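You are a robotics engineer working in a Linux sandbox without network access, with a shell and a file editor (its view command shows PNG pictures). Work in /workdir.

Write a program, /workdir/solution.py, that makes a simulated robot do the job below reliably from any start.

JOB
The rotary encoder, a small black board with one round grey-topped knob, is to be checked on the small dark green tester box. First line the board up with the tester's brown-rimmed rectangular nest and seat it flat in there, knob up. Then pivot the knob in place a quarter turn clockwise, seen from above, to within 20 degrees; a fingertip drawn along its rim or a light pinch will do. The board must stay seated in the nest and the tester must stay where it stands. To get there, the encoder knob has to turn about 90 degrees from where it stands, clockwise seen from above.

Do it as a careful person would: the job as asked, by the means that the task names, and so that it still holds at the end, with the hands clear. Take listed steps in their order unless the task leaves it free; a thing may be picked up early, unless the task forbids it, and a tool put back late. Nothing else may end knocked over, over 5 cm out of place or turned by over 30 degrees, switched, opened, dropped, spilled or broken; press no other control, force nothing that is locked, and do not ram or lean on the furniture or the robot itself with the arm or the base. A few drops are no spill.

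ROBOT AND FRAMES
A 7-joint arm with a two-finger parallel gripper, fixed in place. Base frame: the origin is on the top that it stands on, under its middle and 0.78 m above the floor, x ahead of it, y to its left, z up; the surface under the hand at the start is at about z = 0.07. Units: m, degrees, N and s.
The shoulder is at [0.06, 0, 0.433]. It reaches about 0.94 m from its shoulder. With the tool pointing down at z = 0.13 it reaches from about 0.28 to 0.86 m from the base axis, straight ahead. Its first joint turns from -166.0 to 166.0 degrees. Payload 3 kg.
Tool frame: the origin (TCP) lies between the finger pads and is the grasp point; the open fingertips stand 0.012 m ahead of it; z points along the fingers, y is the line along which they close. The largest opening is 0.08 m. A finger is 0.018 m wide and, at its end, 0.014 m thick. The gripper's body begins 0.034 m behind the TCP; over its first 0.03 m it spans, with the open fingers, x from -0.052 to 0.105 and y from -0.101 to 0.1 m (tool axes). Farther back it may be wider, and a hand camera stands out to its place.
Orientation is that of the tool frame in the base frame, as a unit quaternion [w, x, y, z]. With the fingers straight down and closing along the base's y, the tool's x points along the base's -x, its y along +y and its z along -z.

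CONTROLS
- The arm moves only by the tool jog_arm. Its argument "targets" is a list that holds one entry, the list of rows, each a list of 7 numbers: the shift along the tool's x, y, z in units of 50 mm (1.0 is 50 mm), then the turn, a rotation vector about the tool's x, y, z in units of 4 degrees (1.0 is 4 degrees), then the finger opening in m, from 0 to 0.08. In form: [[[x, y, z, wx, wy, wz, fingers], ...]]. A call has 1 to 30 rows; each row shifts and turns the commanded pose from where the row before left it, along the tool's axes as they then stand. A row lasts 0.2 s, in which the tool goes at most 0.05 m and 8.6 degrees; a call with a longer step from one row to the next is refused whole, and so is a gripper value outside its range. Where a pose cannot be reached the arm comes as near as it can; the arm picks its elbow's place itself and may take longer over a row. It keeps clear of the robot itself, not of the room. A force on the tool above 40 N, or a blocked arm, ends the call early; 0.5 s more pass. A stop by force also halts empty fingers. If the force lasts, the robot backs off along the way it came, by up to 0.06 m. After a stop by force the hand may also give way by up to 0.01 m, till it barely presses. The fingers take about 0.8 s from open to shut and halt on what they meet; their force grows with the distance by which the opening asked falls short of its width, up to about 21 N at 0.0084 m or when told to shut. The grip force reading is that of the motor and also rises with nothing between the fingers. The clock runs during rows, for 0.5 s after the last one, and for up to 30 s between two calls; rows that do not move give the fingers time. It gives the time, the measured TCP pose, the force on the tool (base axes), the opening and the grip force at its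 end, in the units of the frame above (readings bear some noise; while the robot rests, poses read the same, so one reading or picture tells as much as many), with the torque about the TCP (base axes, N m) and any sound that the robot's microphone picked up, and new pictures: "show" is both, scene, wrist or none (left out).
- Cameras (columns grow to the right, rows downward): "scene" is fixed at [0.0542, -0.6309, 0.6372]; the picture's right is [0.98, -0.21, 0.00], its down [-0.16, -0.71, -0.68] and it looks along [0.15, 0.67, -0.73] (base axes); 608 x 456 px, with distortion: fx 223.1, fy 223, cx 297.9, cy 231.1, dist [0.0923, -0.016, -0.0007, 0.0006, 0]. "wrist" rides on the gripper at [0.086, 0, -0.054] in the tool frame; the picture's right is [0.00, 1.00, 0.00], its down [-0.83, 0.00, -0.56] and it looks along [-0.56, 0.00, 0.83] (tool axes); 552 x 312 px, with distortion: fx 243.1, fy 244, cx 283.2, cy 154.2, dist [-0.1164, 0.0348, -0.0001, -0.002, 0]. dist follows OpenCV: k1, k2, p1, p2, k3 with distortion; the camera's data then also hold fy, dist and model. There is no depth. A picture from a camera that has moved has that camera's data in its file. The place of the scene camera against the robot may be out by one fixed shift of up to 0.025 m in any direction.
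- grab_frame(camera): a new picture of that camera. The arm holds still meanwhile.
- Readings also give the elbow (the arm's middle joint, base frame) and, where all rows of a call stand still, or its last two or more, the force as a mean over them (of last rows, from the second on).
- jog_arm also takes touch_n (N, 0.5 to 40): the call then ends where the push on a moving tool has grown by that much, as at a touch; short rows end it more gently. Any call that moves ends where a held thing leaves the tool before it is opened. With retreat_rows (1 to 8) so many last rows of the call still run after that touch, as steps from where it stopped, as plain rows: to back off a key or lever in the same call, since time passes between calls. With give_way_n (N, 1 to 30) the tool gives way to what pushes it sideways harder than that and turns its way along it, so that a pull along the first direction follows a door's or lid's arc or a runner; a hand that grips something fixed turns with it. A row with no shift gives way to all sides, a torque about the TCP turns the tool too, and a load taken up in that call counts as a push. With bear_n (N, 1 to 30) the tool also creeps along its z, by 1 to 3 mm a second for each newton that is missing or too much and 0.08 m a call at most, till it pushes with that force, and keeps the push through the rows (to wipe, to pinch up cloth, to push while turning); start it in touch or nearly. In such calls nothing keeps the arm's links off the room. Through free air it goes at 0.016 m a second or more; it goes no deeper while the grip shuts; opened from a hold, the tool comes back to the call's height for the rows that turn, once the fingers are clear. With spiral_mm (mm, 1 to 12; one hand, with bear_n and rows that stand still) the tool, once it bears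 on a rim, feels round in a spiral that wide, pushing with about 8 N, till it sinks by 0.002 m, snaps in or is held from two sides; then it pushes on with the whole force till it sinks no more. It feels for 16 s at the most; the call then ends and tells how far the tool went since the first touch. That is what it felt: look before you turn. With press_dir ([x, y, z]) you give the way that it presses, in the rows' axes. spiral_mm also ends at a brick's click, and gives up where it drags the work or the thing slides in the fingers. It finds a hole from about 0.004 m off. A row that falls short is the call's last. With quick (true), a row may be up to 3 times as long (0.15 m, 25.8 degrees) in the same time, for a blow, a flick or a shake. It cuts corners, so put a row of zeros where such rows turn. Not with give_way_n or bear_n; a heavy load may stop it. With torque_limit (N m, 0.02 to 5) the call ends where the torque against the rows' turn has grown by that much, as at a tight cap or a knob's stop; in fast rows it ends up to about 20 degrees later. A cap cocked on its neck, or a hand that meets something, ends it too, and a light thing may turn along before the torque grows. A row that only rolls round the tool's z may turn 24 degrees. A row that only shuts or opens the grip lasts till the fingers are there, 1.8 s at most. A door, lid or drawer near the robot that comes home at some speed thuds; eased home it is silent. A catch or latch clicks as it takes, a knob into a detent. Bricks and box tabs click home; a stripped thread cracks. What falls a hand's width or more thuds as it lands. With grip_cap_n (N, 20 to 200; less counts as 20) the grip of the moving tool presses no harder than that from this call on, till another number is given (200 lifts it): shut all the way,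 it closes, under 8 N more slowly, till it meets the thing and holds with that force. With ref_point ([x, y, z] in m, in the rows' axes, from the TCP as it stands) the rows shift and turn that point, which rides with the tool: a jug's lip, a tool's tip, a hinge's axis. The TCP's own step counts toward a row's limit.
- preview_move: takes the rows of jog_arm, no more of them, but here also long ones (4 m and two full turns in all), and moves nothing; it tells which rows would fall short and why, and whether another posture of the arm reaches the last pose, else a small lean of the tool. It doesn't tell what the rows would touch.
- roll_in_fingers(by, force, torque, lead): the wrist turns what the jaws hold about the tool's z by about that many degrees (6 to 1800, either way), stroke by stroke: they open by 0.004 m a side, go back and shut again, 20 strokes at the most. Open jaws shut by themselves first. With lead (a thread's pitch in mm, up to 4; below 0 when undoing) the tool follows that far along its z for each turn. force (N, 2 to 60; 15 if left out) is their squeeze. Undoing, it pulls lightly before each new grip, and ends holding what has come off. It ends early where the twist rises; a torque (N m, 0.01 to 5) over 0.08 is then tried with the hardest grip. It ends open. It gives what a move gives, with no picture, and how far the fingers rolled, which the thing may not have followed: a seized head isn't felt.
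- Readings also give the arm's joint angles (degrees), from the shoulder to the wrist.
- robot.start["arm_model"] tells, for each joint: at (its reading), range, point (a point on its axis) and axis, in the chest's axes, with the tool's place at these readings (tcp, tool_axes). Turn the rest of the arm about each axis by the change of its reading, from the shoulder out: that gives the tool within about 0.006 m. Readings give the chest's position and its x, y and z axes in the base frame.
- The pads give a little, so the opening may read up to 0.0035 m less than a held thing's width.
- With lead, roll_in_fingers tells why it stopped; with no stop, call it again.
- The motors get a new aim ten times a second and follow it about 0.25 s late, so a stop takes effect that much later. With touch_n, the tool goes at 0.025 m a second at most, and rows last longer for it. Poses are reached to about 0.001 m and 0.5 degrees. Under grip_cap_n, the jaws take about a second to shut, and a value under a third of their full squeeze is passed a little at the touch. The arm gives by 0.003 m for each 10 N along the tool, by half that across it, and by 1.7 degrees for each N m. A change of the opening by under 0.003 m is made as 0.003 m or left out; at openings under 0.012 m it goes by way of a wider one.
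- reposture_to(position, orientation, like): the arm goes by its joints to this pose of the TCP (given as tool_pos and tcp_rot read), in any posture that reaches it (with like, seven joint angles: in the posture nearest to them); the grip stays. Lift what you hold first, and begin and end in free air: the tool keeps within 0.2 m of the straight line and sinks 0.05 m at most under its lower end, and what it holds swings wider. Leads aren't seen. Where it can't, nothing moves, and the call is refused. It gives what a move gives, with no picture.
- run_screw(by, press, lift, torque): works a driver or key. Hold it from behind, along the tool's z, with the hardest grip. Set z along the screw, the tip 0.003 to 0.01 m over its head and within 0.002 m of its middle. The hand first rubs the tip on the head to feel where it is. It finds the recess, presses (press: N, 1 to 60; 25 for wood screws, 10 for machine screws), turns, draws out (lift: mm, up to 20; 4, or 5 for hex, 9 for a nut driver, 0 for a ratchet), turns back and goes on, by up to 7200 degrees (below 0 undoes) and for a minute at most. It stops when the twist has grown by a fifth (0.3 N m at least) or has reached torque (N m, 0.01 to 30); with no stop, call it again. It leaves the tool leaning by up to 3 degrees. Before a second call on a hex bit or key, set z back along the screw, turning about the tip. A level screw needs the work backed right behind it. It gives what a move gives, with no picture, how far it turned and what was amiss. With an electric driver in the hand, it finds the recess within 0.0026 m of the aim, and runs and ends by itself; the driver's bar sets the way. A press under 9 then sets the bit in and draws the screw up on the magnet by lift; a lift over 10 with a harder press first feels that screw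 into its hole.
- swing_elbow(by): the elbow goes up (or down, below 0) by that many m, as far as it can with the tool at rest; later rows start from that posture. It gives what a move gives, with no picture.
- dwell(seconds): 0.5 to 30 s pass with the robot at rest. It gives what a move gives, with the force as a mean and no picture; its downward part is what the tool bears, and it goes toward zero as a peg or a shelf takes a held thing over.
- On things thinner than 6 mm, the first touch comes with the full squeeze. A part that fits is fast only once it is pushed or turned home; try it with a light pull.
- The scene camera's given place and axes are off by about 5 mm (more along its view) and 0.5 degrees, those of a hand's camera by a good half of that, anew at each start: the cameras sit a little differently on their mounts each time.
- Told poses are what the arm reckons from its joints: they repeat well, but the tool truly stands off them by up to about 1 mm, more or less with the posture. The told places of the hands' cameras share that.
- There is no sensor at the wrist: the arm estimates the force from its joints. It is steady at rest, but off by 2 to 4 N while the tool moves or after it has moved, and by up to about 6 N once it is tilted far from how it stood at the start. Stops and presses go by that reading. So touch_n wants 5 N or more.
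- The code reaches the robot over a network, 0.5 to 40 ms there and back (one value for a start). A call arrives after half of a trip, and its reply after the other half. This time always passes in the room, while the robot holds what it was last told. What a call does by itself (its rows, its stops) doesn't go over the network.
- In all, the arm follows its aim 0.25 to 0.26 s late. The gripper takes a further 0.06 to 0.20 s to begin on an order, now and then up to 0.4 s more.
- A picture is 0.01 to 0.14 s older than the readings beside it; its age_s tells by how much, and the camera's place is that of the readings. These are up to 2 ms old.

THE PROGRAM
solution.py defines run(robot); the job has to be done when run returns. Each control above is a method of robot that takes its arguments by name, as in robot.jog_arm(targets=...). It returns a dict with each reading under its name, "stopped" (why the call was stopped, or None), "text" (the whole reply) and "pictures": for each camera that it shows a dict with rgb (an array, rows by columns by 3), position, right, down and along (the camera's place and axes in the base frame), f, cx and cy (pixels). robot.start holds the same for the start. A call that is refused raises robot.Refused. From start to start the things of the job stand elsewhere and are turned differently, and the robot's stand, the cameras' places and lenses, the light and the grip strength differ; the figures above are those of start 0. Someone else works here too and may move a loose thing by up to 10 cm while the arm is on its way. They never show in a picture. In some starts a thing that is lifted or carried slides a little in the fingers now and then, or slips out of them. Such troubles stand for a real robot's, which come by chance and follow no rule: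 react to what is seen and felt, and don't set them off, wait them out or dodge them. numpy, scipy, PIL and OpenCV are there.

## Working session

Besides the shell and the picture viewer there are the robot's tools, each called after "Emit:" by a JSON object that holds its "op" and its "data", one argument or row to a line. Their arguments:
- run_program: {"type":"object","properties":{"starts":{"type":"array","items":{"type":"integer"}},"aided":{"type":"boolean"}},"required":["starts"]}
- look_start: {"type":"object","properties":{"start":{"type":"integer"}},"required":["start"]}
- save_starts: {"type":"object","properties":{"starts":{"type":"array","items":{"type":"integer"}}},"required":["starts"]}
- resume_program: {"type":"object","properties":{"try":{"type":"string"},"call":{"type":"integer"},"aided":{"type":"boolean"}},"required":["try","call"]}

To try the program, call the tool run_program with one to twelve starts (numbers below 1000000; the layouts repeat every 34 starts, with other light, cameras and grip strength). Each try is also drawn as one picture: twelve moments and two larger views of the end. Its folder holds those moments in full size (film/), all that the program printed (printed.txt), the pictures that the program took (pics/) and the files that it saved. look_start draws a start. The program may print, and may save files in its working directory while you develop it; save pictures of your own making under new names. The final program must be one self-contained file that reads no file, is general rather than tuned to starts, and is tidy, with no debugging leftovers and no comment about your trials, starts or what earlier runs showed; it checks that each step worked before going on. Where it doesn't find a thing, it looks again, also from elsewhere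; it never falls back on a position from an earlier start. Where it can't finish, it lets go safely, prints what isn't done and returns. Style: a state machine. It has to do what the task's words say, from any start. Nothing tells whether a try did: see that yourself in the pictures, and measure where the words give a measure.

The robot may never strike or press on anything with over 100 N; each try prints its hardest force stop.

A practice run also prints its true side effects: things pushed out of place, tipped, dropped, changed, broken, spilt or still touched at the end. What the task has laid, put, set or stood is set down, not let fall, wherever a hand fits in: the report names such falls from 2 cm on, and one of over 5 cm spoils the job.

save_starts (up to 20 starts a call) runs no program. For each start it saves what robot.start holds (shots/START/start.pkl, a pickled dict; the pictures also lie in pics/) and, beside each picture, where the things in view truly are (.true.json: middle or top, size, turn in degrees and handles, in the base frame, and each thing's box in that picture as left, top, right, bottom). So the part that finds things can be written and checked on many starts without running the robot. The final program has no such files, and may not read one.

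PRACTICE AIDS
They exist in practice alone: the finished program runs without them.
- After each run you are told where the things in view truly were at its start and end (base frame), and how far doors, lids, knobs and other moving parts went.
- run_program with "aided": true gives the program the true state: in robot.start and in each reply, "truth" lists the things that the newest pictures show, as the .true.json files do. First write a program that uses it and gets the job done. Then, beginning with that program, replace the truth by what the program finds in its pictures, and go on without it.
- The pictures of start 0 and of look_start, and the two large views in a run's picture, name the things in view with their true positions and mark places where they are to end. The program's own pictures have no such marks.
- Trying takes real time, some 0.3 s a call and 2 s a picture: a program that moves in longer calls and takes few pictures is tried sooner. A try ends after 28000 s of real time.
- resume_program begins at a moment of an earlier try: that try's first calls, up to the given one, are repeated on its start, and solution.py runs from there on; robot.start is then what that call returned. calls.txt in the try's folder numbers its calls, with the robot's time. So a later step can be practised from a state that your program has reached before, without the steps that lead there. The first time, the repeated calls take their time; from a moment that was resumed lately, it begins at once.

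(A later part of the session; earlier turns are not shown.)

View /workdir/view/z.png

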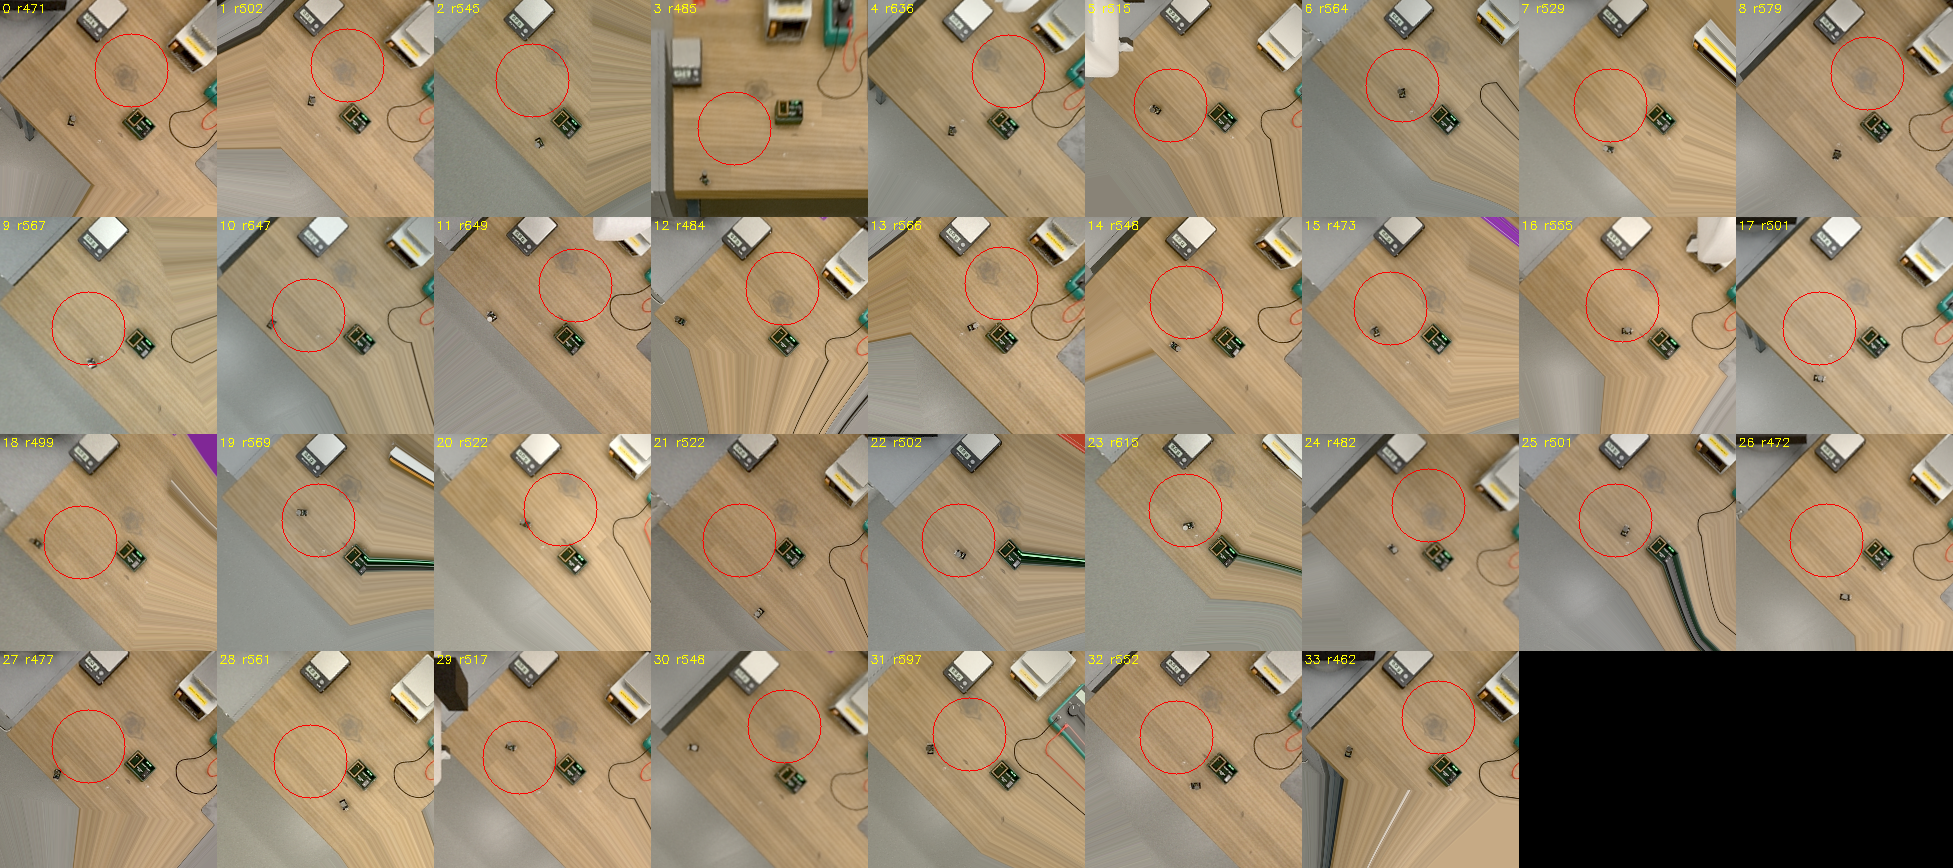

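```bash
cd /workdir && cat build.sh && cat src/a_vision.py
```

```text
#!/bin/bash
cd /workdir
cat src/a_vision.py src/b_arm.py src/c_job.py > core.py
if [ "$1" = final ]; then cp core.py solution.py; else cat core.py ${1:+src/$1} src/z_dev.py > solution.py; fi
python -c "import ast;ast.parse(open('solution.py').read())" && wc -l solution.py
"""Seat a rotary encoder in its tester and turn the knob a quarter turn clockwise.

Things are found by drawing small 3-D models of them into the camera pictures
and moving the models until they agree. Lengths are in mm and angles in
degrees; a pose is a 4 x 4 matrix in the base frame unless said otherwise.
"""
import copy
import itertools
import math

import cv2
import numpy as np
from numpy.linalg import inv, norm
from scipy.optimize import least_squares
from scipy.spatial.transform import Rotation

# The encoder's frame: on the knob's axis where the board stands, y toward the pins.
KNOB_TOP = 30.3
KNOB_WIDTH = 14.0
BOARD_MIDDLE = (0.0, 3.2, 0.0)
ENCODER_MIDDLE = (0.0, 1.0, 12.0)
FEET = (0.0, 0.0, 0.0)

# The tester's frame: the middle of the nest's floor, x toward the switch.
NEST_HEIGHT = 20.0
NEST_PLAY = np.array([1.0, 1.3])
TESTER_MIDDLE = (22.0, 0.0, 0.0)

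# The case, the nest and the switch as blocks: the middle, the half sizes and the height.
TESTER_BLOCKS = (((22.0, 0.0), (39.2, 28.3), 0.0), ((0.0, 0.0), (13.6, 21.1), 5.8), ((48.5, -10.0), (8.5, 14.0), 10.0))

BENCH_HEIGHT = 70.0
BENCH_COLOUR = np.array([170, 130, 80], np.float32)


# ---------------------------------------------------------------- geometry

def pose(position=(0, 0, 0), turn=(0, 0, 0)):
    T = np.eye(4)
    T[:3, :3] = Rotation.from_rotvec(turn, degrees=True).as_matrix()
    T[:3, 3] = position
    return T


def twist(T):
    """The shift and the rotation vector of a pose, as six numbers."""
    return np.r_[T[:3, 3], Rotation.from_matrix(T[:3, :3]).as_rotvec(degrees=True)]


def apply(T, points):
    return np.asarray(points, float) @ T[:3, :3].T + T[:3, 3]


def wrap(angle):
    return (angle + 180) % 360 - 180


def bearing(vector):
    return math.degrees(math.atan2(vector[1], vector[0]))


def heading(T):
    """How far a pose is turned about the vertical, its lean apart."""
    return math.degrees(math.atan2(T[1, 0] - T[0, 1], T[0, 0] + T[1, 1]))


def tilt(T):
    return math.degrees(math.acos(np.clip(T[2, 2], -1, 1)))


def level(position, yaw):
    return pose(position, (0, 0, yaw))


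def agree(a, b, shift, turn):
    change = twist(inv(a) @ b)
    return norm(change[:3]) < shift and norm(change[3:]) < turn


# ------------------------------------------------------------------ models

def circle(x, y, radius, corners=24):
    angles = np.arange(corners) * 2 * math.pi / corners
    return np.c_[x + radius * np.cos(angles), y + radius * np.sin(angles)]


def box(x0, x1, y0, y1):
    return np.array([[x1, y0], [x1, y1], [x0, y1], [x0, y0]], float)


def rounded_box(x0, x1, y0, y1, radius):
    arc = circle(0, 0, radius, 8)
    centres = box(x0 + radius, x1 - radius, y0 + radius, y1 - radius)
    return np.array([centre + arc[(2 * i + k - 2) % 8]
                     for i, centre in enumerate(centres) for k in range(3)])


class Model:
    """Flat convex faces, each in a paint. Paints that begin with ~ only hide things."""

    def __init__(self, palette):
        self.palette = palette
        self.faces, self.paints = [], []

    def flat(self, outline, z, paint):
        self.faces.append(np.c_[outline, np.full(len(outline), z)])
        self.paints.append((paint, 0))

    def wall(self, low, z0, high, z1, paint, shades=4):
        for i in range(len(low)):
            j = (i + 1) % len(low)
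            self.faces.append(np.array([[*low[i], z0], [*low[j], z0], [*high[j], z1], [*high[i], z1]]))
            self.paints.append((paint, 1 + round(bearing(low[j] - low[i]) / 360 * shades + 0.01) % shades))

    def prism(self, outline, z0, z1, side, top=None, shades=4):
        self.wall(outline, z0, outline, z1, side, shades)
        self.flat(outline, z1, top or side)
        self.flat(outline[::-1], z0, top or side)

    def finish(self):
        names = sorted(set(self.paints))
        self.vague = np.array([paint.startswith('~') for paint, _ in names])
        self.colours = np.array([self.palette[paint] for paint, _ in names], np.float32)
        self.labels = [names.index(paint) for paint in self.paints]
        self.ends = np.cumsum([0] + [len(face) for face in self.faces])
        self.points = np.vstack(self.faces)
        normals = np.array([np.cross(face, np.roll(face, -1, 0)).sum(0) for face in self.faces])
        self.normals = normals / norm(normals, axis=1, keepdims=True)
        return self


def tester_model():
    m = Model({'rim': (161, 115, 56), 'rim wall': (85, 51, 10), 'nest wall': (49, 26, 4),
               'floor': (9, 16, 3), 'panel': (12, 21, 6), 'bevel': (65, 72, 46),
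               'case': (42, 45, 16), 'contact': (230, 184, 81), '~display': (30, 75, 30),
               '~text': (70, 75, 55), '~switch': (45, 38, 36), '~screw': (110, 95, 60)})
    case = rounded_box(-17.3, 61.0, -28.3, 28.3, 3.0)
    top = rounded_box(-16.1, 59.8, -27.1, 27.1, 1.8)
    inner, outer = box(-10.57, 10.57, -18.1, 18.1), box(-13.54, 13.54, -21.08, 21.08)
    m.wall(case, -16.5, case, -0.95, 'case')
    m.wall(case, -0.95, top, -0.25, 'bevel')
    m.flat(top, -0.25, 'bevel')
    m.flat(box(-15.4, 58.1, -25.6, 25.6), -0.05, 'panel')
    m.flat(inner, 0, 'floor')
    m.wall(outer, -0.1, outer, 5.78, 'rim wall')
    m.wall(inner[::-1], 0, inner[::-1], 5.78, 'nest wall')
    m.wall(outer, 5.78, inner, 5.78, 'rim')
    for i in range(-2, 3):
        m.flat(circle(2.54 * i - 2.15, 10.1, 0.95, 8), 0.2, 'contact')
        if abs(i) == 2:
            for x in (-18.3, 61.0):
                m.prism(box(x, x + 1, 7.5 * i - 2.5, 7.5 * i + 2.5), -12, -7, '~screw', shades=1)
    m.flat(box(16, 56, 11, 24), 0, '~display')
    m.flat(box(16, 53, 4, 11), 0, '~text')
    m.flat(box(16, 38.5, -15.5, -5.5), 0, '~text')
    m.prism(box(40, 57, -24, 4), 0, 3, '~switch', shades=1)
    m.prism(box(43, 55, -21, 1), 3, 7, '~switch', shades=1)
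    return m.finish()


def encoder_model():
    m = Model({'board': (8, 8, 10), 'edge': (80, 58, 14), 'under': (20, 20, 24),
               'line': (113, 100, 73), 'print': (52, 50, 44), 'ring': (160, 150, 129),
               'hole': (37, 23, 8), 'base': (19, 64, 31), 'can': (68, 48, 14),
               'lid': (125, 104, 72), 'bush': (69, 59, 41), 'knob': (23, 11, 2),
               'chamfer': (172, 148, 110), 'cap': (110, 100, 80), 'header': (18, 13, 4),
               'pin': (225, 212, 188), 'leg': (197, 177, 126)})
    board = box(-9.6, 9.56, -13.7, 15.74)
    m.wall(board, 1.74, board, 3.38, 'edge')
    m.flat(board, 3.38, 'board')
    m.flat(board[::-1], 1.74, 'under')
    m.flat(box(-9.6, -8.6, -13.7, 15.74), 3.43, 'line')
    m.flat(box(-7.8, 3.8, 8.3, 11.3), 3.43, 'print')
    for y in (-6.48, 8.37):
        m.flat(circle(7.22, y, 2.43, 12), 3.43, 'ring')
        m.flat(circle(7.22, y, 0.85, 8), 3.48, 'hole')
    m.prism(box(-6.32, 6.32, -6, 6), 3.38, 6.43, 'base')
    m.prism(box(-6, 6, -5.85, 5.85), 6.43, 8.9, 'can', 'lid')
    m.wall(circle(0, 0, 4, 12), 8.9, circle(0, 0, 4, 12), 14.4, 'bush', 1)
    foot, shoulder, cap = circle(0, 0, 6.87), circle(0, 0, 7.26), circle(0, 0, 6.72)
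    m.flat(foot[::-1], 14.4, 'knob')
    m.wall(foot, 14.4, shoulder, 29.25, 'knob', 1)
    m.wall(shoulder, 29.25, cap, KNOB_TOP, 'chamfer', 6)
    m.flat(cap, KNOB_TOP, 'cap')
    m.prism(box(-8.4, 4.3, 12.5, 15.2), 3.38, 5.8, 'header', shades=1)
    for i in range(-2, 3):
        x = 2.54 * i - 2.05
        m.prism(box(x - 0.38, x + 0.38, 13.5, 20.2), 6.05, 6.8, 'pin', shades=1)
    for x in (-2.46, 0, 2.46):
        m.prism(box(x - 0.8, x + 0.8, -8.8, -6), 3.38, 4.9, 'leg', shades=1)
    return m.finish()


def finger_blocks(opening):
    """The corners of convex blocks that enclose the fingers, in the tool's frame."""
    blocks = []
    for sections in (((10.5, -0.7, 15), (-8.5, -0.7, 17)), ((-7, 6, 17), (-27, 18, 38)),
                     ((-24, 16, 38), (-50, 10, 38))):
        for side in (1, -1):
            blocks.append([(x, side * (opening / 2 + y), z)
                           for z, *span in sections for y in span for x in (-9, 9)])
    return np.array(blocks)


def hand_points(opening):
    """Points all over the ends of the closing fingers, on their backs and on the gripper's body."""
    tips = [(x, side * y, 12) for x in np.linspace(-9, 9, 5) for y in np.linspace(7, opening / 2 + 14, 8)
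            for side in (1, -1)]
    backs = [(x, side * (opening / 2 + 38), -24) for x in (-9, 9) for side in (1, -1)]
    body = [(x, y, -34) for x in np.linspace(-52, 105, 8) for y in np.linspace(-101, 101, 11)]
    return np.array(tips + backs + body)


def solid(outline, *heights):
    return np.array([[*corner, z] for z in heights for corner in outline])


TESTER, ENCODER = tester_model(), encoder_model()
ENCODER_SOLIDS = (solid(box(-9.6, 9.6, -13.7, 15.7), 1.7, 3.4), solid(box(-7.5, 3.4, 12.5, 20.2), 5.8, 6.8),
                  solid(box(-6.3, 6.3, -6, 6), 3.4, 8.9), solid(circle(0, 0, 4, 6), 8.9, 14.4),
                  solid(circle(0, 0, 7.2, 12), 14.4, KNOB_TOP))


def landed(T, height):
    """The encoder's pose moved straight up or down till it touches a level."""
    return pose((0, 0, height - apply(T, np.vstack(ENCODER_SOLIDS + (FEET,)))[:, 2].min())) @ T


def lying(side):
    """How the encoder comes to rest on one of its sides."""
    poses = [landed(pose(turn=(0, angle, 0)) @ pose(turn=(0, 0, side)), 0) for angle in range(85, 130)]
    return min(poses, key=lambda T: apply(T, ENCODER_MIDDLE)[2])


STANDING = [np.eye(4)]
ANY_REST = STANDING + [lying(side) for side in (0, 90, 180, 270)] + [landed(pose(turn=(180, 0, 0)), 0)]


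# ---------------------------------------------------------------- pictures

def blur(image, sigma):
    return cv2.GaussianBlur(image, (0, 0), sigma, borderType=cv2.BORDER_REPLICATE)


def grow(mask, radius):
    kernel = cv2.getStructuringElement(cv2.MORPH_ELLIPSE, (2 * radius + 1, 2 * radius + 1))
    return cv2.dilate(mask.astype(np.uint8), kernel) > 0


def fill_in(rgb, known, sigma):
    """Smooth colours that carry on from the known pixels into the others."""
    known = known.astype(np.float32)[..., None]
    total, weight = np.float32(128e-6), np.float32(1e-6)
    for scale, share in ((1, 1.0), (3, 0.02)):
        total = total + share * blur(rgb * known, sigma * scale)
        weight = weight + share * blur(known, sigma * scale)[..., None]
    return total / weight


class Picture:
    """A picture with its camera, and the part of it that is not hidden."""

    def __init__(self, data, correction=np.eye(4), blocks=()):
        self.rgb = np.ascontiguousarray(data['rgb'][..., :3], np.float32)
        self.focal = np.array([data['f'], data.get('fy', data['f'])])
        self.centre = np.array([data['cx'], data['cy']])
        self.distortion = np.array(data.get('dist', np.zeros(5)), float)
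        axes = Rotation.from_matrix(np.c_[data['right'], data['down'], data['along']])
        self.told = pose(np.array(data['position']) * 1000, axes.as_rotvec(degrees=True))
        self.T = self.told @ correction
        self.visible = np.pad(np.ones(np.array(self.rgb.shape[:2]) - 4, np.uint8), 2)
        for block in blocks:
            cv2.fillConvexPoly(self.visible, cv2.convexHull(np.rint(self.pixels(block)).astype(np.int32)), 0)

    def pixels(self, points):
        q = apply(inv(self.T), points)
        flat = q[..., :2] / np.maximum(q[..., 2:], 1e-6)
        flat /= np.maximum(norm(flat, axis=-1, keepdims=True) / 2.2, 1)
        x, y = flat[..., 0], flat[..., 1]
        r = x * x + y * y
        k1, k2, p1, p2, k3 = self.distortion
        gain = 1 + r * (k1 + r * (k2 + r * k3))
        bent = [x * gain + 2 * p1 * x * y + p2 * (r + 2 * x * x),
                y * gain + p1 * (r + 2 * y * y) + 2 * p2 * x * y]
        return (np.stack(bent, -1) * self.focal + self.centre).astype(np.float32)

    def sample(self, points):
        """The colours at a grid of points, and which of them can be seen."""
        uv = self.pixels(points)
        return (cv2.remap(self.rgb, uv, None, cv2.INTER_CUBIC, borderMode=cv2.BORDER_REPLICATE),
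                cv2.remap(self.visible, uv, None, cv2.INTER_NEAREST) > 0)

    def shows(self, points):
        return self.sample(points[None])[1].mean()


class Patch:
    """The part of a picture round some points, as a pinhole camera aimed at them sees it."""

    SUB = 4

    def __init__(self, picture, points, margin):
        eye = picture.T[:3, 3]
        along = (points.min(0) + points.max(0)) / 2 - eye
        self.distance = norm(along)
        along /= self.distance
        down = np.cross(along, picture.T[:3, 0])
        down /= norm(down)
        self.T = np.eye(4)
        self.T[:3] = np.c_[np.cross(down, along), down, along, eye]
        self.f = picture.focal[0]
        self.scale = self.f / self.distance
        q = apply(inv(self.T), points)
        uv = q[:, :2] / q[:, 2:] * self.f
        border = margin * self.scale + 5
        self.low = np.floor(uv.min(0) - border)
        self.w, self.h = (np.ceil(uv.max(0) + border) - self.low + 1).astype(int)
        x, y = np.meshgrid(*self.rays(1))
        self.rgb, self.valid = picture.sample(apply(self.T, np.stack([x, y, np.ones_like(x)], -1)))

    def pixels(self, points):
        q = apply(inv(self.T), points)
        return q[..., :2] / np.maximum(q[..., 2:], 10.0) * self.f - self.low

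    def rays(self, sub):
        return [(((np.arange(n * sub) + 0.5) / sub - 0.5 + low) / self.f).astype(np.float32)
                for n, low in zip((self.w, self.h), self.low)]

    def draw(self, bodies, sub=SUB):
        """Each subpixel's paint (0 for none) and inverse depth."""
        xs, ys = self.rays(sub)
        label = np.zeros((len(ys), len(xs)), np.uint8)
        near = np.zeros(label.shape, np.float32)
        first = 1
        for model, T in bodies:
            T = inv(self.T) @ T
            q, starts = apply(T, model.points), model.ends[:-1]
            uv = (q[:, :2] / np.maximum(q[:, 2:], 10.0) * self.f - self.low + 0.5) * sub - 0.5
            normals = model.normals @ T[:3, :3].T
            offsets = (normals * q[starts]).sum(1)
            lows = np.maximum(np.minimum.reduceat(uv, starts), 0).astype(int)
            highs = np.minimum(np.maximum.reduceat(uv, starts) + 2, label.shape[::-1]).astype(int)
            for i in np.flatnonzero((offsets < -1.0) & (highs > lows).all(1)):
                (x0, y0), (x1, y1) = lows[i], highs[i]
                mask = np.zeros((y1 - y0, x1 - x0), np.uint8)
                corners = np.rint((uv[starts[i]:model.ends[i + 1]] - lows[i]) * 16).astype(np.int32)
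                cv2.fillConvexPoly(mask, corners, 1, cv2.LINE_8, 4)
                a, b, c = (normals[i] / offsets[i]).astype(np.float32)
                plane = a * xs[x0:x1] + (b * ys[y0:y1, None] + c)
< truncated lines 356-370 >
...:3, 3] + ray * (T[2, 3] - self.T[2, 3]) / ray[2]
        return moved


# ------------------------------------------------------- fitting the models

class Comparison:
    """Posed models against a patch, each paint in the colour that suits the picture best."""

    COLOUR_HOLD, OUTLIER, PIXEL_ERROR = 1.0, 15.0, 60.0

    def __init__(self, patch, bodies, sigma):
        self.patch, self.sigma = patch, sigma
        self.label, self.near = patch.draw(bodies)
        usual = np.vstack([model.colours for model, _ in bodies])
        self.vague = np.concatenate([[False]] + [model.vague for model, _ in bodies])
        self.owner = np.repeat(np.arange(-1, len(bodies)), [1] + [len(m.colours) for m, _ in bodies])
        cover = self.coverage()
        clear = patch.valid & ~grow(cover[..., 0] < 0.99, round(1 + 1.3 * sigma))
        self.ground = fill_in(patch.rgb, clear, 1 + sigma)
        self.cover = cover = blur(cover, sigma)
        unsure = cover[..., self.vague].sum(-1)
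        painted = 1 - cover[..., 0] - unsure > 0.3
        self.used = used = patch.valid & grow(painted, round(1 + 2 * sigma)) & (unsure < 0.1)
        self.basis = basis = cover[used][:, 1:]
        target = patch.rgb[used] - cover[used][:, :1] * self.ground[used]
        self.usual = usual * np.clip((target.sum(0) + 1) / ((basis @ usual).sum(0) + 1), 0.4, 2.5)
        self.weight = np.ones(len(basis), np.float32)
        for _ in range(3):
            colours = self.mix(target - basis @ self.usual) + self.usual
            self.residual = target - basis @ colours
            self.weight = 1 / (1 + (self.residual ** 2).mean(1) / self.OUTLIER ** 2)
        self.colours = np.vstack([np.zeros((1, 3), np.float32), colours])

    def coverage(self):
        """The share of each pixel that each paint covers."""
        h, w, sub, count = self.patch.h, self.patch.w, Patch.SUB, len(self.vague)
        cell = (np.arange(h * sub) // sub * w)[:, None] + np.arange(w * sub) // sub
        cover = np.bincount((cell * count + self.label).ravel(), minlength=h * w * count)
        return cover.reshape(h, w, count).astype(np.float32) / sub ** 2

    def mix(self, values):
        """The change of the paints' colours that explains most of these pixel values."""
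        weighted = self.basis.T * self.weight
        normal = weighted @ self.basis + self.COLOUR_HOLD * np.eye(len(weighted), dtype=np.float32)
        return np.linalg.solve(normal, weighted @ values)

    def slopes(self, frames):
        """How the drawn pixels change as the first bodies move along and about these frames."""
        patch, sub = self.patch, Patch.SUB
        xs, ys = patch.rays(sub)
        h, w = self.label.shape
        out = np.zeros((patch.h * patch.w, len(frames), 6, 3), np.float32)
        for axis, (dy, dx) in enumerate(((0, 1), (1, 0))):
            y, x = np.nonzero(self.label[:h - dy, :w - dx] != self.label[dy:, dx:])
            a, b = self.label[y, x], self.label[y + dy, x + dx]
            cell = y // sub * patch.w + x // sub
            ground = self.ground.reshape(-1, 3)[cell]
            step = (np.where(a[:, None] == 0, ground, self.colours[a])
                    - np.where(b[:, None] == 0, ground, self.colours[b]))
            owner = self.owner[np.where(self.near[y, x] > self.near[y + dy, x + dx], a, b)]
            near = np.maximum(self.near[y, x], self.near[y + dy, x + dx])
            ray = np.c_[xs[x], ys[y], np.ones(len(x))]
            pull = np.zeros((len(x), 3))
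            pull[:, axis], pull[:, 2] = 1, -ray[:, axis]
            pull *= (patch.f * near / sub)[:, None]
            for k, frame in enumerate(frames):
                own = (owner == k) & ~self.vague[a] & ~self.vague[b]
                F = inv(frame) @ patch.T
                along = pull[own] @ F[:3, :3].T
                lever = apply(F, ray[own] / near[own, None])
                motion = np.c_[along, np.radians(np.cross(lever, along))]
                np.add.at(out[:, k], cell[own], (motion[:, :, None] * step[own, None]).astype(np.float32))
        return blur(out.reshape(patch.h, patch.w, -1), self.sigma)[self.used]

    def equations(self, frames):
        """The normal equations for the bodies' motion, with the colours left free."""
        slopes = self.slopes(frames)
        slopes = slopes - self.basis @ self.mix(slopes)
        count = 6 * len(frames)
        J = slopes.reshape(-1, count, 3).transpose(0, 2, 1).reshape(-1, count).astype(float)
        weighted = J.T * np.repeat(self.weight, 3) / self.PIXEL_ERROR ** 2
        return weighted @ J, weighted @ self.residual.ravel()

    def likeness(self, index):
        """How well one body in its usual colours matches the picture: 1 at best."""
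        own = self.cover[..., self.owner == index].sum(-1) > 0.3
        own = (grow(own, 1) & self.used)[self.used]
        if own.sum() < 40:
            return 0.0
        drawn = self.basis @ self.usual + self.cover[self.used][:, :1] * self.ground[self.used]
        a, b = (np.sqrt(np.maximum(c[own], 0) + 5) for c in (drawn, self.patch.rgb[self.used]))
        a, b = a - a.mean(0), b - b.mean(0)
        return float((a * b).sum() / (norm(a) * norm(b) + 1e-6))


class Body:
    """A model that is believed at a pose, give or take `spread` along and about a frame's axes."""

    def __init__(self, model, T, spread, frame=None):
        self.model, self.belief = model, T
        self.frame = T if frame is None else frame
        self.spread = np.array(spread, float)
        self.shift = np.eye(4)
        self.likeness = 0.0

    @property
    def T(self):
        return self.frame @ self.shift @ inv(self.frame) @ self.belief


def fit(picture, bodies, others=(), sigmas=(3.0, 1.6, 0.8)):
    """Move the bodies till they agree with the picture, from coarse to fine."""
    points = np.vstack([apply(body.T, body.model.points) for body in bodies])
    if picture.shows(points) < 0.2:
        return
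    patch = Patch(picture, points, 3 + 2 * sigmas[0])
    stiffness = np.concatenate([body.spread ** -2 for body in bodies])
    for sigma in sigmas:
        for _ in range(8):
            drawn = [(body.model, body.T) for body in bodies] + list(others)
            seen = Comparison(patch, drawn, sigma)
            if not seen.used.any():
                return
            H, g = seen.equations([body.frame @ body.shift for body in bodies])
            strain = np.concatenate([twist(body.shift) for body in bodies])
            steps = np.linalg.solve(H + np.diag(stiffness), g - stiffness * strain).reshape(-1, 6)
            for body, step in zip(bodies, steps):
                body.shift = body.shift @ pose(step[:3], step[3:])
            if (np.abs(steps) < sigma * np.repeat([0.04, 0.12], 3)).all():
                break
    for index, body in enumerate(bodies):
        body.likeness = seen.likeness(index)


# ---------------------------------------------------------- finding things

def tint(rgb):
    """How far colours are from the bench's, their brightness apart."""
    return norm(rgb / (rgb.sum(-1, keepdims=True) + 1) - BENCH_COLOUR / BENCH_COLOUR.sum(), axis=-1)


def dark_spots(picture, centre, reach, height, radius, count):
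    """Places on the level where a dark thing of about that radius lies on the bare bench."""
    x, y = np.meshgrid(*(np.arange(c - reach, c + reach, radius / 4) for c in centre[:2]))
    rgb, valid = picture.sample(np.stack([x, y, np.full_like(x, height)], -1))
    rgb = np.where(valid[..., None], rgb, fill_in(rgb, valid, 3))
    soft = blur(rgb, 1.2)
    shifts = np.rint(circle(0, 0, 9, 12)).astype(int)
    light, colour = (np.sort([np.roll(image, shift, (0, 1)) for shift in shifts], 0)
                     for image in (soft.mean(-1), tint(soft)))
    contrast = (light[3] - blur(rgb.mean(-1), 2.2)) / (light[3] + 30)
    score = contrast * (light[2] / (light[9] + 1)) ** 2 / (1 + (colour[5] / 0.09) ** 4)
    score *= valid & (np.hypot(x, y) > 200) & (np.hypot(x, y) < 900)
    peaks = np.argwhere((score == cv2.dilate(score, np.ones((9, 9)))) & (score > 0.02))
    peaks = sorted(map(tuple, peaks), key=lambda peak: -score[peak])
    return [np.array([x[peak], y[peak], height]) for peak in peaks[:count]]


def match(picture, model, poses, play):
    """Slide each pose by up to `play` over the bench; returns (misfit, pose), best first.

    The misfit is 0 for a perfect likeness and 1 for the bare bench.
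    """
    patch = Patch(picture, np.vstack([apply(T, model.points) for T in poses]), play + 4)
    slide, rim = math.ceil(play * patch.scale), max(2, round(4 * patch.scale))
    light = patch.rgb.mean(-1)
    ground = np.median(patch.rgb[light >= np.percentile(light, 35)], 0)
    image = blur((np.minimum(patch.rgb / (ground + 1), 1.4) - 1) * patch.valid[..., None], 0.6)
    colours = np.minimum(np.vstack([BENCH_COLOUR, model.colours]) / BENCH_COLOUR, 1.4) - 1
    found = []
    for T in poses:
        label, _ = patch.draw([(model, T)], 2)
        inner = np.s_[slide:-slide, slide:-slide]
        template = blur(patch.shrink(colours[label]), 0.9)[inner]
        mask = grow(patch.shrink(label > 0) > 0.3, rim)[inner].astype(np.float32)
        error = cv2.matchTemplate(image, template, cv2.TM_SQDIFF, mask=mask) / (template ** 2).sum()
        least, _, place, _ = cv2.minMaxLoc(error)
        found.append((least + 4 * max(tint(ground) - 0.08, 0), patch.slid(T, np.array(place) - slide)))
    return sorted(found, key=lambda entry: entry[0])


def sightings(picture, model, rests, centre, reach, bench, count=8):
    """Where a thing may lie on the bench in one of its resting poses, most likely first."""
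    extent = model.points.max(0) - model.points.min(0)
    middle = model.points.min(0) + extent / 2
    radius = 0.5 * math.sqrt(extent[0] * extent[1])
    found = []
    for spot in dark_spots(picture, centre, reach, bench + 12, radius, count):
        poses = []
        for rest in rests:
            centred = pose([*-apply(rest, middle)[:2], 0]) @ rest
            poses += [level([*spot[:2], bench], yaw) @ centred for yaw in range(0, 360, 15)]
        found.append(match(picture, model, poses, 0.4 * radius + 6))
    return sorted(found, key=lambda entries: entries[0][0])


def close_in(picture, model, T, spread):
    """Fit a model from a rough pose, which is first slid to where it matches best."""
    T = match(picture, model, [T], 0.25 * np.ptp(model.points[:, 0]))[0][1]
    body = Body(model, T, spread, level(T[:3, 3], 0))
    fit(picture, [body])
    return body


def clear_spot(picture, near, bench):
    """A place within easy reach that has bare bench all round it."""
    x, y = np.meshgrid(*(np.arange(c - 400, c + 400, 5.0) for c in near[:2]))
    rgb, valid = picture.sample(np.stack([x, y, np.full_like(x, bench)], -1))
    wooden, light = valid & (tint(rgb) < 0.08), rgb.mean(-1)
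    bare = cv2.medianBlur((wooden & (light > 0.5 * np.median(light[wooden]))).astype(np.uint8), 9)
    room = 5 * cv2.distanceTransform(np.pad(bare, 1), cv2.DIST_L2, 5)[1:-1, 1:-1]
    strain = np.maximum(np.abs(np.hypot(x, y) - 560) - 90, 0)
    best = (np.minimum(room, 130) - 0.1 * np.hypot(x - near[0], y - near[1]) - 0.5 * strain).argmax()
    return np.array([x.flat[best], y.flat[best], bench])


def novelty(patch, reference, height):
    """For each pixel, from -1 to 1, whether a thing has come that an older picture from there lacks."""
    x, y = np.meshgrid(*patch.rays(1))
    rays = np.stack([x, y, np.ones_like(x)], -1) @ patch.T[:3, :3].T
    older, known = reference.sample(patch.T[:3, 3] + rays * (height - patch.T[2, 3]) / rays[..., 2:])
    now, before = (np.sqrt(np.maximum(blur(rgb, 0.7), 0) + 8) for rgb in (patch.rgb, older))
    now *= np.median(before / now, (0, 1))
    shade = np.clip((now * before).sum(-1) / (before ** 2).sum(-1), 0.8, 1.02)[..., None]
    edges = norm(cv2.morphologyEx(before, cv2.MORPH_GRADIENT, np.ones((3, 3))), axis=-1)
    evidence = np.clip((norm(now - shade * before, axis=-1) - 0.6 - 0.15 * edges) / (0.5 + 0.3 * edges), -1, 1)
    ground = np.median(now, (0, 1))
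    bare = (norm(now - ground, axis=-1) < 0.2 * norm(ground)) & (evidence > 0)
    return (evidence * (known & patch.valid & ~bare)).astype(np.float32)


def covered(views, T):
    """The evidence inside the outline of the encoder at a pose, in square mm a view."""
    ends = np.cumsum([len(part) for part in ENCODER_SOLIDS])
    corners, total = apply(T, np.vstack(ENCODER_SOLIDS)), 0.0
    for patch, evidence in views:
        mask = np.zeros(evidence.shape, np.uint8)
        for part in np.split(np.rint(patch.pixels(corners) * 16).astype(np.int32), ends[:-1]):
            cv2.fillConvexPoly(mask, cv2.convexHull(part), 1, cv2.LINE_8, 4)
        total += evidence[mask.view(bool)].sum() / patch.scale ** 2
    return total / len(views)


def fallen_pose(views, centre):
    """The encoder's pose, however it lies, whose outline covers most of what is new in the views."""
    spans = np.arange(-90, 91, 3.0), np.arange(-90, 91, 3.0), np.arange(-14, 27, 3.0)
    places = centre + np.stack(np.meshgrid(*spans), -1).reshape(len(spans[0]), -1, 3)
    votes = sum(cv2.remap(blur(evidence, 6 * patch.scale), patch.pixels(places).astype(np.float32), None,
                          cv2.INTER_LINEAR, borderValue=-1) for patch, evidence in views)
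    place = places.reshape(-1, 3)[votes.argmax()]
    chance, centred = np.random.default_rng(0), inv(pose(ENCODER_MIDDLE))

    def rated(T):
        return covered(views, T @ centred), T

    tries = [rated(pose(place, turn)) for turn in Rotation.random(1200, chance).as_rotvec(degrees=True)]
    for count, rounds, step in ((80, 50, 2.5), (30, 100, 1.3), (10, 150, 0.6), (3, 200, 0.3)):
        tries = sorted(tries, key=lambda entry: -entry[0])[:count]
        for _ in range(rounds):
            nudges = chance.normal(0, step, (count, 6)) * (chance.random((count, 6)) < 0.6)
            tries = [max(entry, rated(entry[1] @ pose(nudge[:3], 4 * nudge[3:])), key=lambda entry: entry[0])
                     for entry, nudge in zip(tries, nudges)]
    score, T = max(tries, key=lambda entry: entry[0])
    return T @ centred, score


# -------------------------------------------------------- reading the knob

def pointer_profile(picture, encoder):
    """How clearly a thin bright mark stands out at each degree round the knob's cap."""
    rings = np.array([circle(0, 0, radius, 360) for radius in (4.3, 4.7, 5.1, 5.5)])
    rgb, valid = picture.sample(apply(encoder, np.dstack([rings, np.full(rings.shape[:2], KNOB_TOP)])))
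    light = rgb.mean(-1)
    ridge = light - np.maximum(np.roll(light, 16, 1), np.roll(light, -16, 1))
    return (ridge * valid).mean(0)


def read_pointer(picture, encoder):
    """The bearing of the knob's mark on the board, or None where glare hides it."""
    profile = pointer_profile(picture, encoder)
    peak = int(profile.argmax())
    rival = np.roll(profile, -peak)[25:-25].max()
    return float(peak) if profile[peak] > 8 + 2.5 * max(rival, 0) else None
```

```bash
cd /workdir && cat src/b_arm.py && cat src/z_dev.py && cat src/y_drop.py
```

```text
# ------------------------------------------------------------------ the arm

DOWN = np.diag([-1.0, 1.0, -1.0, 1.0])
WIDE, AROUND_KNOB, LIGHT_PINCH, SHUT = 80.0, 45.0, 12.0, 0.0

# The wrist turns freely this far to either side of a yaw that is set off from the arm's bearing.
WRIST_MIDDLE, WRIST_FREEDOM = 50.0, 112.0
SIDEWAYS = 90.0 - WRIST_MIDDLE


def hand_pose(position, yaw, pitch=0.0):
    """The tool pointing down, its camera looking along `yaw`."""
    return level(position, yaw) @ DOWN @ pose(turn=(0, pitch, 0))


def wrist_angle(position, yaw):
    """How far the wrist is from the middle of its range with the tool so placed."""
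    return wrap(yaw - bearing(position) - WRIST_MIDDLE)


def wrist_yaw(position, angle):
    return bearing(position) + WRIST_MIDDLE + np.clip(angle, -WRIST_FREEDOM, WRIST_FREEDOM)


class Arm:
    """Moves of the tool to poses in the base frame, and pictures from the two cameras."""

    def __init__(self, robot):
        self.robot = robot
        self.offset, self.sights = np.zeros(3), []
        self.correction = np.eye(4)
        self.read(robot.start)
        self.register(robot.start['pictures']['wrist'])
        self.opening = min(self.width, WIDE)

    def read(self, reply):
        turn = Rotation.from_quat(np.roll(reply['tcp_rot'], -1)).as_rotvec(degrees=True)
        self.reading = pose(np.array(reply['tool_pos']) * 1000, turn)
        self.T = pose(self.offset) @ self.reading
        self.width = reply['gripper_width'] * 1000

    def register(self, data):
        """The tool's readings stand off the camera's by a small fixed shift: go by the camera's."""
        self.sights.append((self.reading, Picture(data).told))
        terms = [np.c_[tool[:3, :3], np.eye(3)] for tool, _ in self.sights] + [np.diag([0, 0, 0, 0.1, 0.1, 1])]
        gaps = [camera[:3, 3] - tool[:3, 3] for tool, camera in self.sights] + [np.zeros(6)]
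        lever, self.offset = np.split(np.linalg.lstsq(np.vstack(terms), np.concatenate(gaps), rcond=None)[0], 2)
        self.mount = pose(lever, np.mean([twist(inv(tool) @ camera)[3:] for tool, camera in self.sights], 0))
        self.T = self.sights[-1][1] @ inv(self.mount)

    @property
    def position(self):
        return self.T[:3, 3]

    @property
    def yaw(self):
        return heading(self.T @ DOWN)

    def jog(self, steps, **options):
        """Run steps given in the tool's axes; False where they were stopped."""
        rows = [[*map(float, np.array(step) / np.repeat([50, 4], 3)), self.opening / 1000] for step in steps]
        for first in range(0, len(rows), 30):
            reply = self.robot.jog_arm(targets=[rows[first:first + 30]], **options)
            self.read(reply)
            if reply['stopped']:
                return False
        return True

    def move(self, goal, stride=40.0, swing=7.5, **options):
        """Go straight to a pose, easing in and out and turning the way the wrist allows."""
        ends = []
        for T in (self.T, goal):
            position, yaw = T[:3, 3], heading(T @ DOWN)
            lean = twist(inv(level(position, yaw)) @ T @ DOWN)[3:]
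            ends.append(np.r_[position, bearing(position) + WRIST_MIDDLE + wrist_angle(position, yaw), lean])
        way = ends[1] - ends[0]
        count = math.ceil(max(norm(way[:3]) / stride, norm(way[3:]) / swing, 0.1))
        paces = np.r_[0, 0.5, np.ones(count - 1), 0.5] / count
        points = ends[0] + np.outer(np.cumsum(paces), way)
        path = [level(p[:3], p[3]) @ pose(turn=p[4:]) @ DOWN for p in points]
        return self.jog([twist(inv(a) @ b) for a, b in zip(path, path[1:])], **options)

    def shift(self, vector, stride=20.0, **options):
        """Go by a vector in the base frame without turning."""
        count = math.ceil(norm(vector) / stride + 1e-6)
        return self.jog([np.r_[self.T[:3, :3].T @ vector / count, 0, 0, 0]] * count, **options)

    def rise(self, height, stride=20.0):
        """Go straight up to a height, unless the tool is above it."""
        way = height - self.position[2]
        return way < 1 or self.shift([0, 0, way], stride)

    def settle(self, position):
        """Creep to the nearest place that the arm can take; it moves in steps of a millimetre."""
        for _ in range(5):
            error = position - self.position
            error *= np.abs(error) > 0.6
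            if not error.any():
                break
            self.shift(np.sign(error) * np.maximum(np.abs(error) - 0.7, 0.6))

    def grip(self, opening):
        self.opening = opening
        self.jog([np.zeros(6)])

    def viewpoint(self, target, yaw, distance, pitch=0.0):
        """The tool's pose that puts a point in the middle of the wrist camera's picture."""
        T = hand_pose((0, 0, 0), yaw, pitch)
        T[:3, 3] = target - apply(T @ self.mount @ self.correction, (0, 0, distance))
        return T

    def look(self):
        data = self.robot.grab_frame(camera='wrist')['pictures']['wrist']
        self.register(data)
        return Picture(data, self.correction, apply(self.T, finger_blocks(self.width)))

    def overview(self):
        return Picture(self.robot.grab_frame(camera='scene')['pictures']['scene'])


# ================= development harness =================
import pickle as _pk, time as _tm, traceback as _tb
_LOG=[]; _JOB=[None]; _STATE=['']; _DBG=open('dbg.txt','w') if not globals().get('OFFLINE') else None
def _say(*a):
    if _DBG: print(*a,file=_DBG,flush=True)
    else: print(*a)
np.set_printoptions(suppress=True,precision=2,linewidth=200)
_TRUTH={}
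class _Rec:
    def __init__(s,r): s.r=r; s.start=r.start; s.Refused=r.Refused; _LOG.append(dict(call='start',reply=dict(r.start),state=''))
    def __getattr__(s,name):
        def f(**kw):
            rep=getattr(s.r,name)(**kw); j=_JOB[0]
            _LOG.append(dict(call=name,kw=kw,reply=dict(rep),state=_STATE[0],nest=j.nest,encoder=j.encoder,held=j.held,corr=j.arm.correction,tool=j.arm.T,width=j.arm.width,bench=j.bench))
            if name=='grab_frame' and rep.get('truth') is not None:
                _TRUTH.clear(); _TRUTH.update({t['name']:t for t in rep['truth']})
                e,k,n=(_TRUTH.get(x,{}) for x in('rotary encoder','encoder knob','encoder nest'))
                _say(f'  #{len(_LOG)-1} pic {kw["camera"]} true enc',e.get('centre'),e.get('yaw'),e.get('tilt'),'knob',k.get('centre'),k.get('now'),'nest',n.get('top'),n.get('yaw'))
            elif name=='grab_frame': _say(f'  #{len(_LOG)-1} pic {kw["camera"]}')
            else: _say(f'  #{len(_LOG)-1} {name} t',rep['time_s'],'p',np.array(rep['tool_pos'])*1000,'F',rep['wrist_force'],'w',rep['gripper_width'],rep['grip_force'],'j7',rep['joint angles'][6],'el',rep['elbow'][2],rep.get('heard') or '',rep['stopped'] or '')
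            return rep
        return f
_fit=fit
def fit(picture,bodies,*a,**k):
    _fit(picture,bodies,*a,**k)
    _say('    fit',*[f"{'E' if b.model is ENCODER else 'T'} like {b.likeness:.2f} at {b.T[:3,3]} yaw {heading(b.T):.1f} tilt {tilt(b.T):.1f} shift {twist(b.shift)};" for b in bodies])
    if len(bodies)==2: _say('      board in nest',twist(inv(bodies[1].T)@bodies[0].T@pose(BOARD_MIDDLE)))
_sight=sightings
def sightings(*a,**k):
    F=_sight(*a,**k); _say('    sight',[(round(float(f[0][0]),2),*f[0][1][:2,3].round().astype(int).tolist()) for f in F[:4]]); return F
_cc=camera_correction
def camera_correction(*a):
    r=_cc(*a); _say('    cal',twist(r[0]),twist(r[1]),round(r[2],2)); return r
_fp=fallen_pose
def fallen_pose(*a):
    T,e=_fp(*a); _say('    fallen',round(e),'knob',apply(T,(0,0,22.6)),'tilt',round(tilt(T))); return T,e
_fg=Job.free_grasp
def _g(self,roomy):
    r=_fg(self,roomy)
    _say('    plan',roomy,r and (r[0][:3,3],'lean',round(tilt(r[0]@DOWN)),'open',r[1],'held',twist(inv(r[0]@DOWN)@self.encoder))); return r
Job.free_grasp=_g
_ld=Job.landing
def _l(self):
    r=_ld(self); _say('    landing',r is not None and (r[:3,3],'lean',round(tilt(r@DOWN)),'tilt',round(tilt(r@self.held)))); return r
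Job.landing=_l
_rp=read_pointer
def read_pointer(p,n):
    r=_rp(p,n); pr=pointer_profile(p,n); _say('    pointer',r,pr.max().round(1),np.roll(pr,-pr.argmax())[25:-25].max().round(1)); return r
def _wrap(name):
    f=getattr(Job,name)
    def g(self):
        _STATE[0]=name; _say('STATE',name); _SEQ.append(name); return f(self)
    g.__name__=name; setattr(Job,name,g)
_SEQ=[]
import inspect as _ins
for _n in 'find_tester calibrate find_encoder find_again look_over_tester grasp carry line_up lower start_over pick_up put_down inspect turn finish give_up'.split(): _wrap(_n)
def run(robot):
    r=_Rec(robot); _JOB[0]=Job(r)
    try: _JOB[0].run()
    except Exception: _say(_tb.format_exc()); print(_tb.format_exc()[-600:])
    finally:
        print(' '.join(_SEQ[3:]))
        if _DBG: _pk.dump(_LOG,open('log.pkl','wb'))


# ---- practice only: let go near the nest, then look from the calibration views
_carry=Job.carry
def carry(self):
    arm=self.arm; rng=np.random.default_rng(int(abs(arm.robot.start['pictures']['wrist']['f'])*1000))
    arm.shift([0,0,self.bench+CARRY_HEIGHT-(arm.T@self.held)[2,3]],stride=8)
    a=rng.uniform(0,2*math.pi); d=rng.uniform(3,38)
    arm.move(pose((d*math.cos(a),d*math.sin(a),0))@self.seat(CARRY_HEIGHT-NEST_HEIGHT)@pose(turn=(0,0,rng.uniform(-20,20)))@inv(self.held),stride=20,swing=6)
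    self.encoder=arm.T@self.held
    arm.grip(WIDE); arm.rise(self.bench+90)
    for ref in self.references[::-1]:
        arm.move(ref.told@inv(arm.mount)); arm.look()
    arm.rise(self.bench+LOOKOUT_HEIGHT); arm.overview()
Job.carry=carry
```

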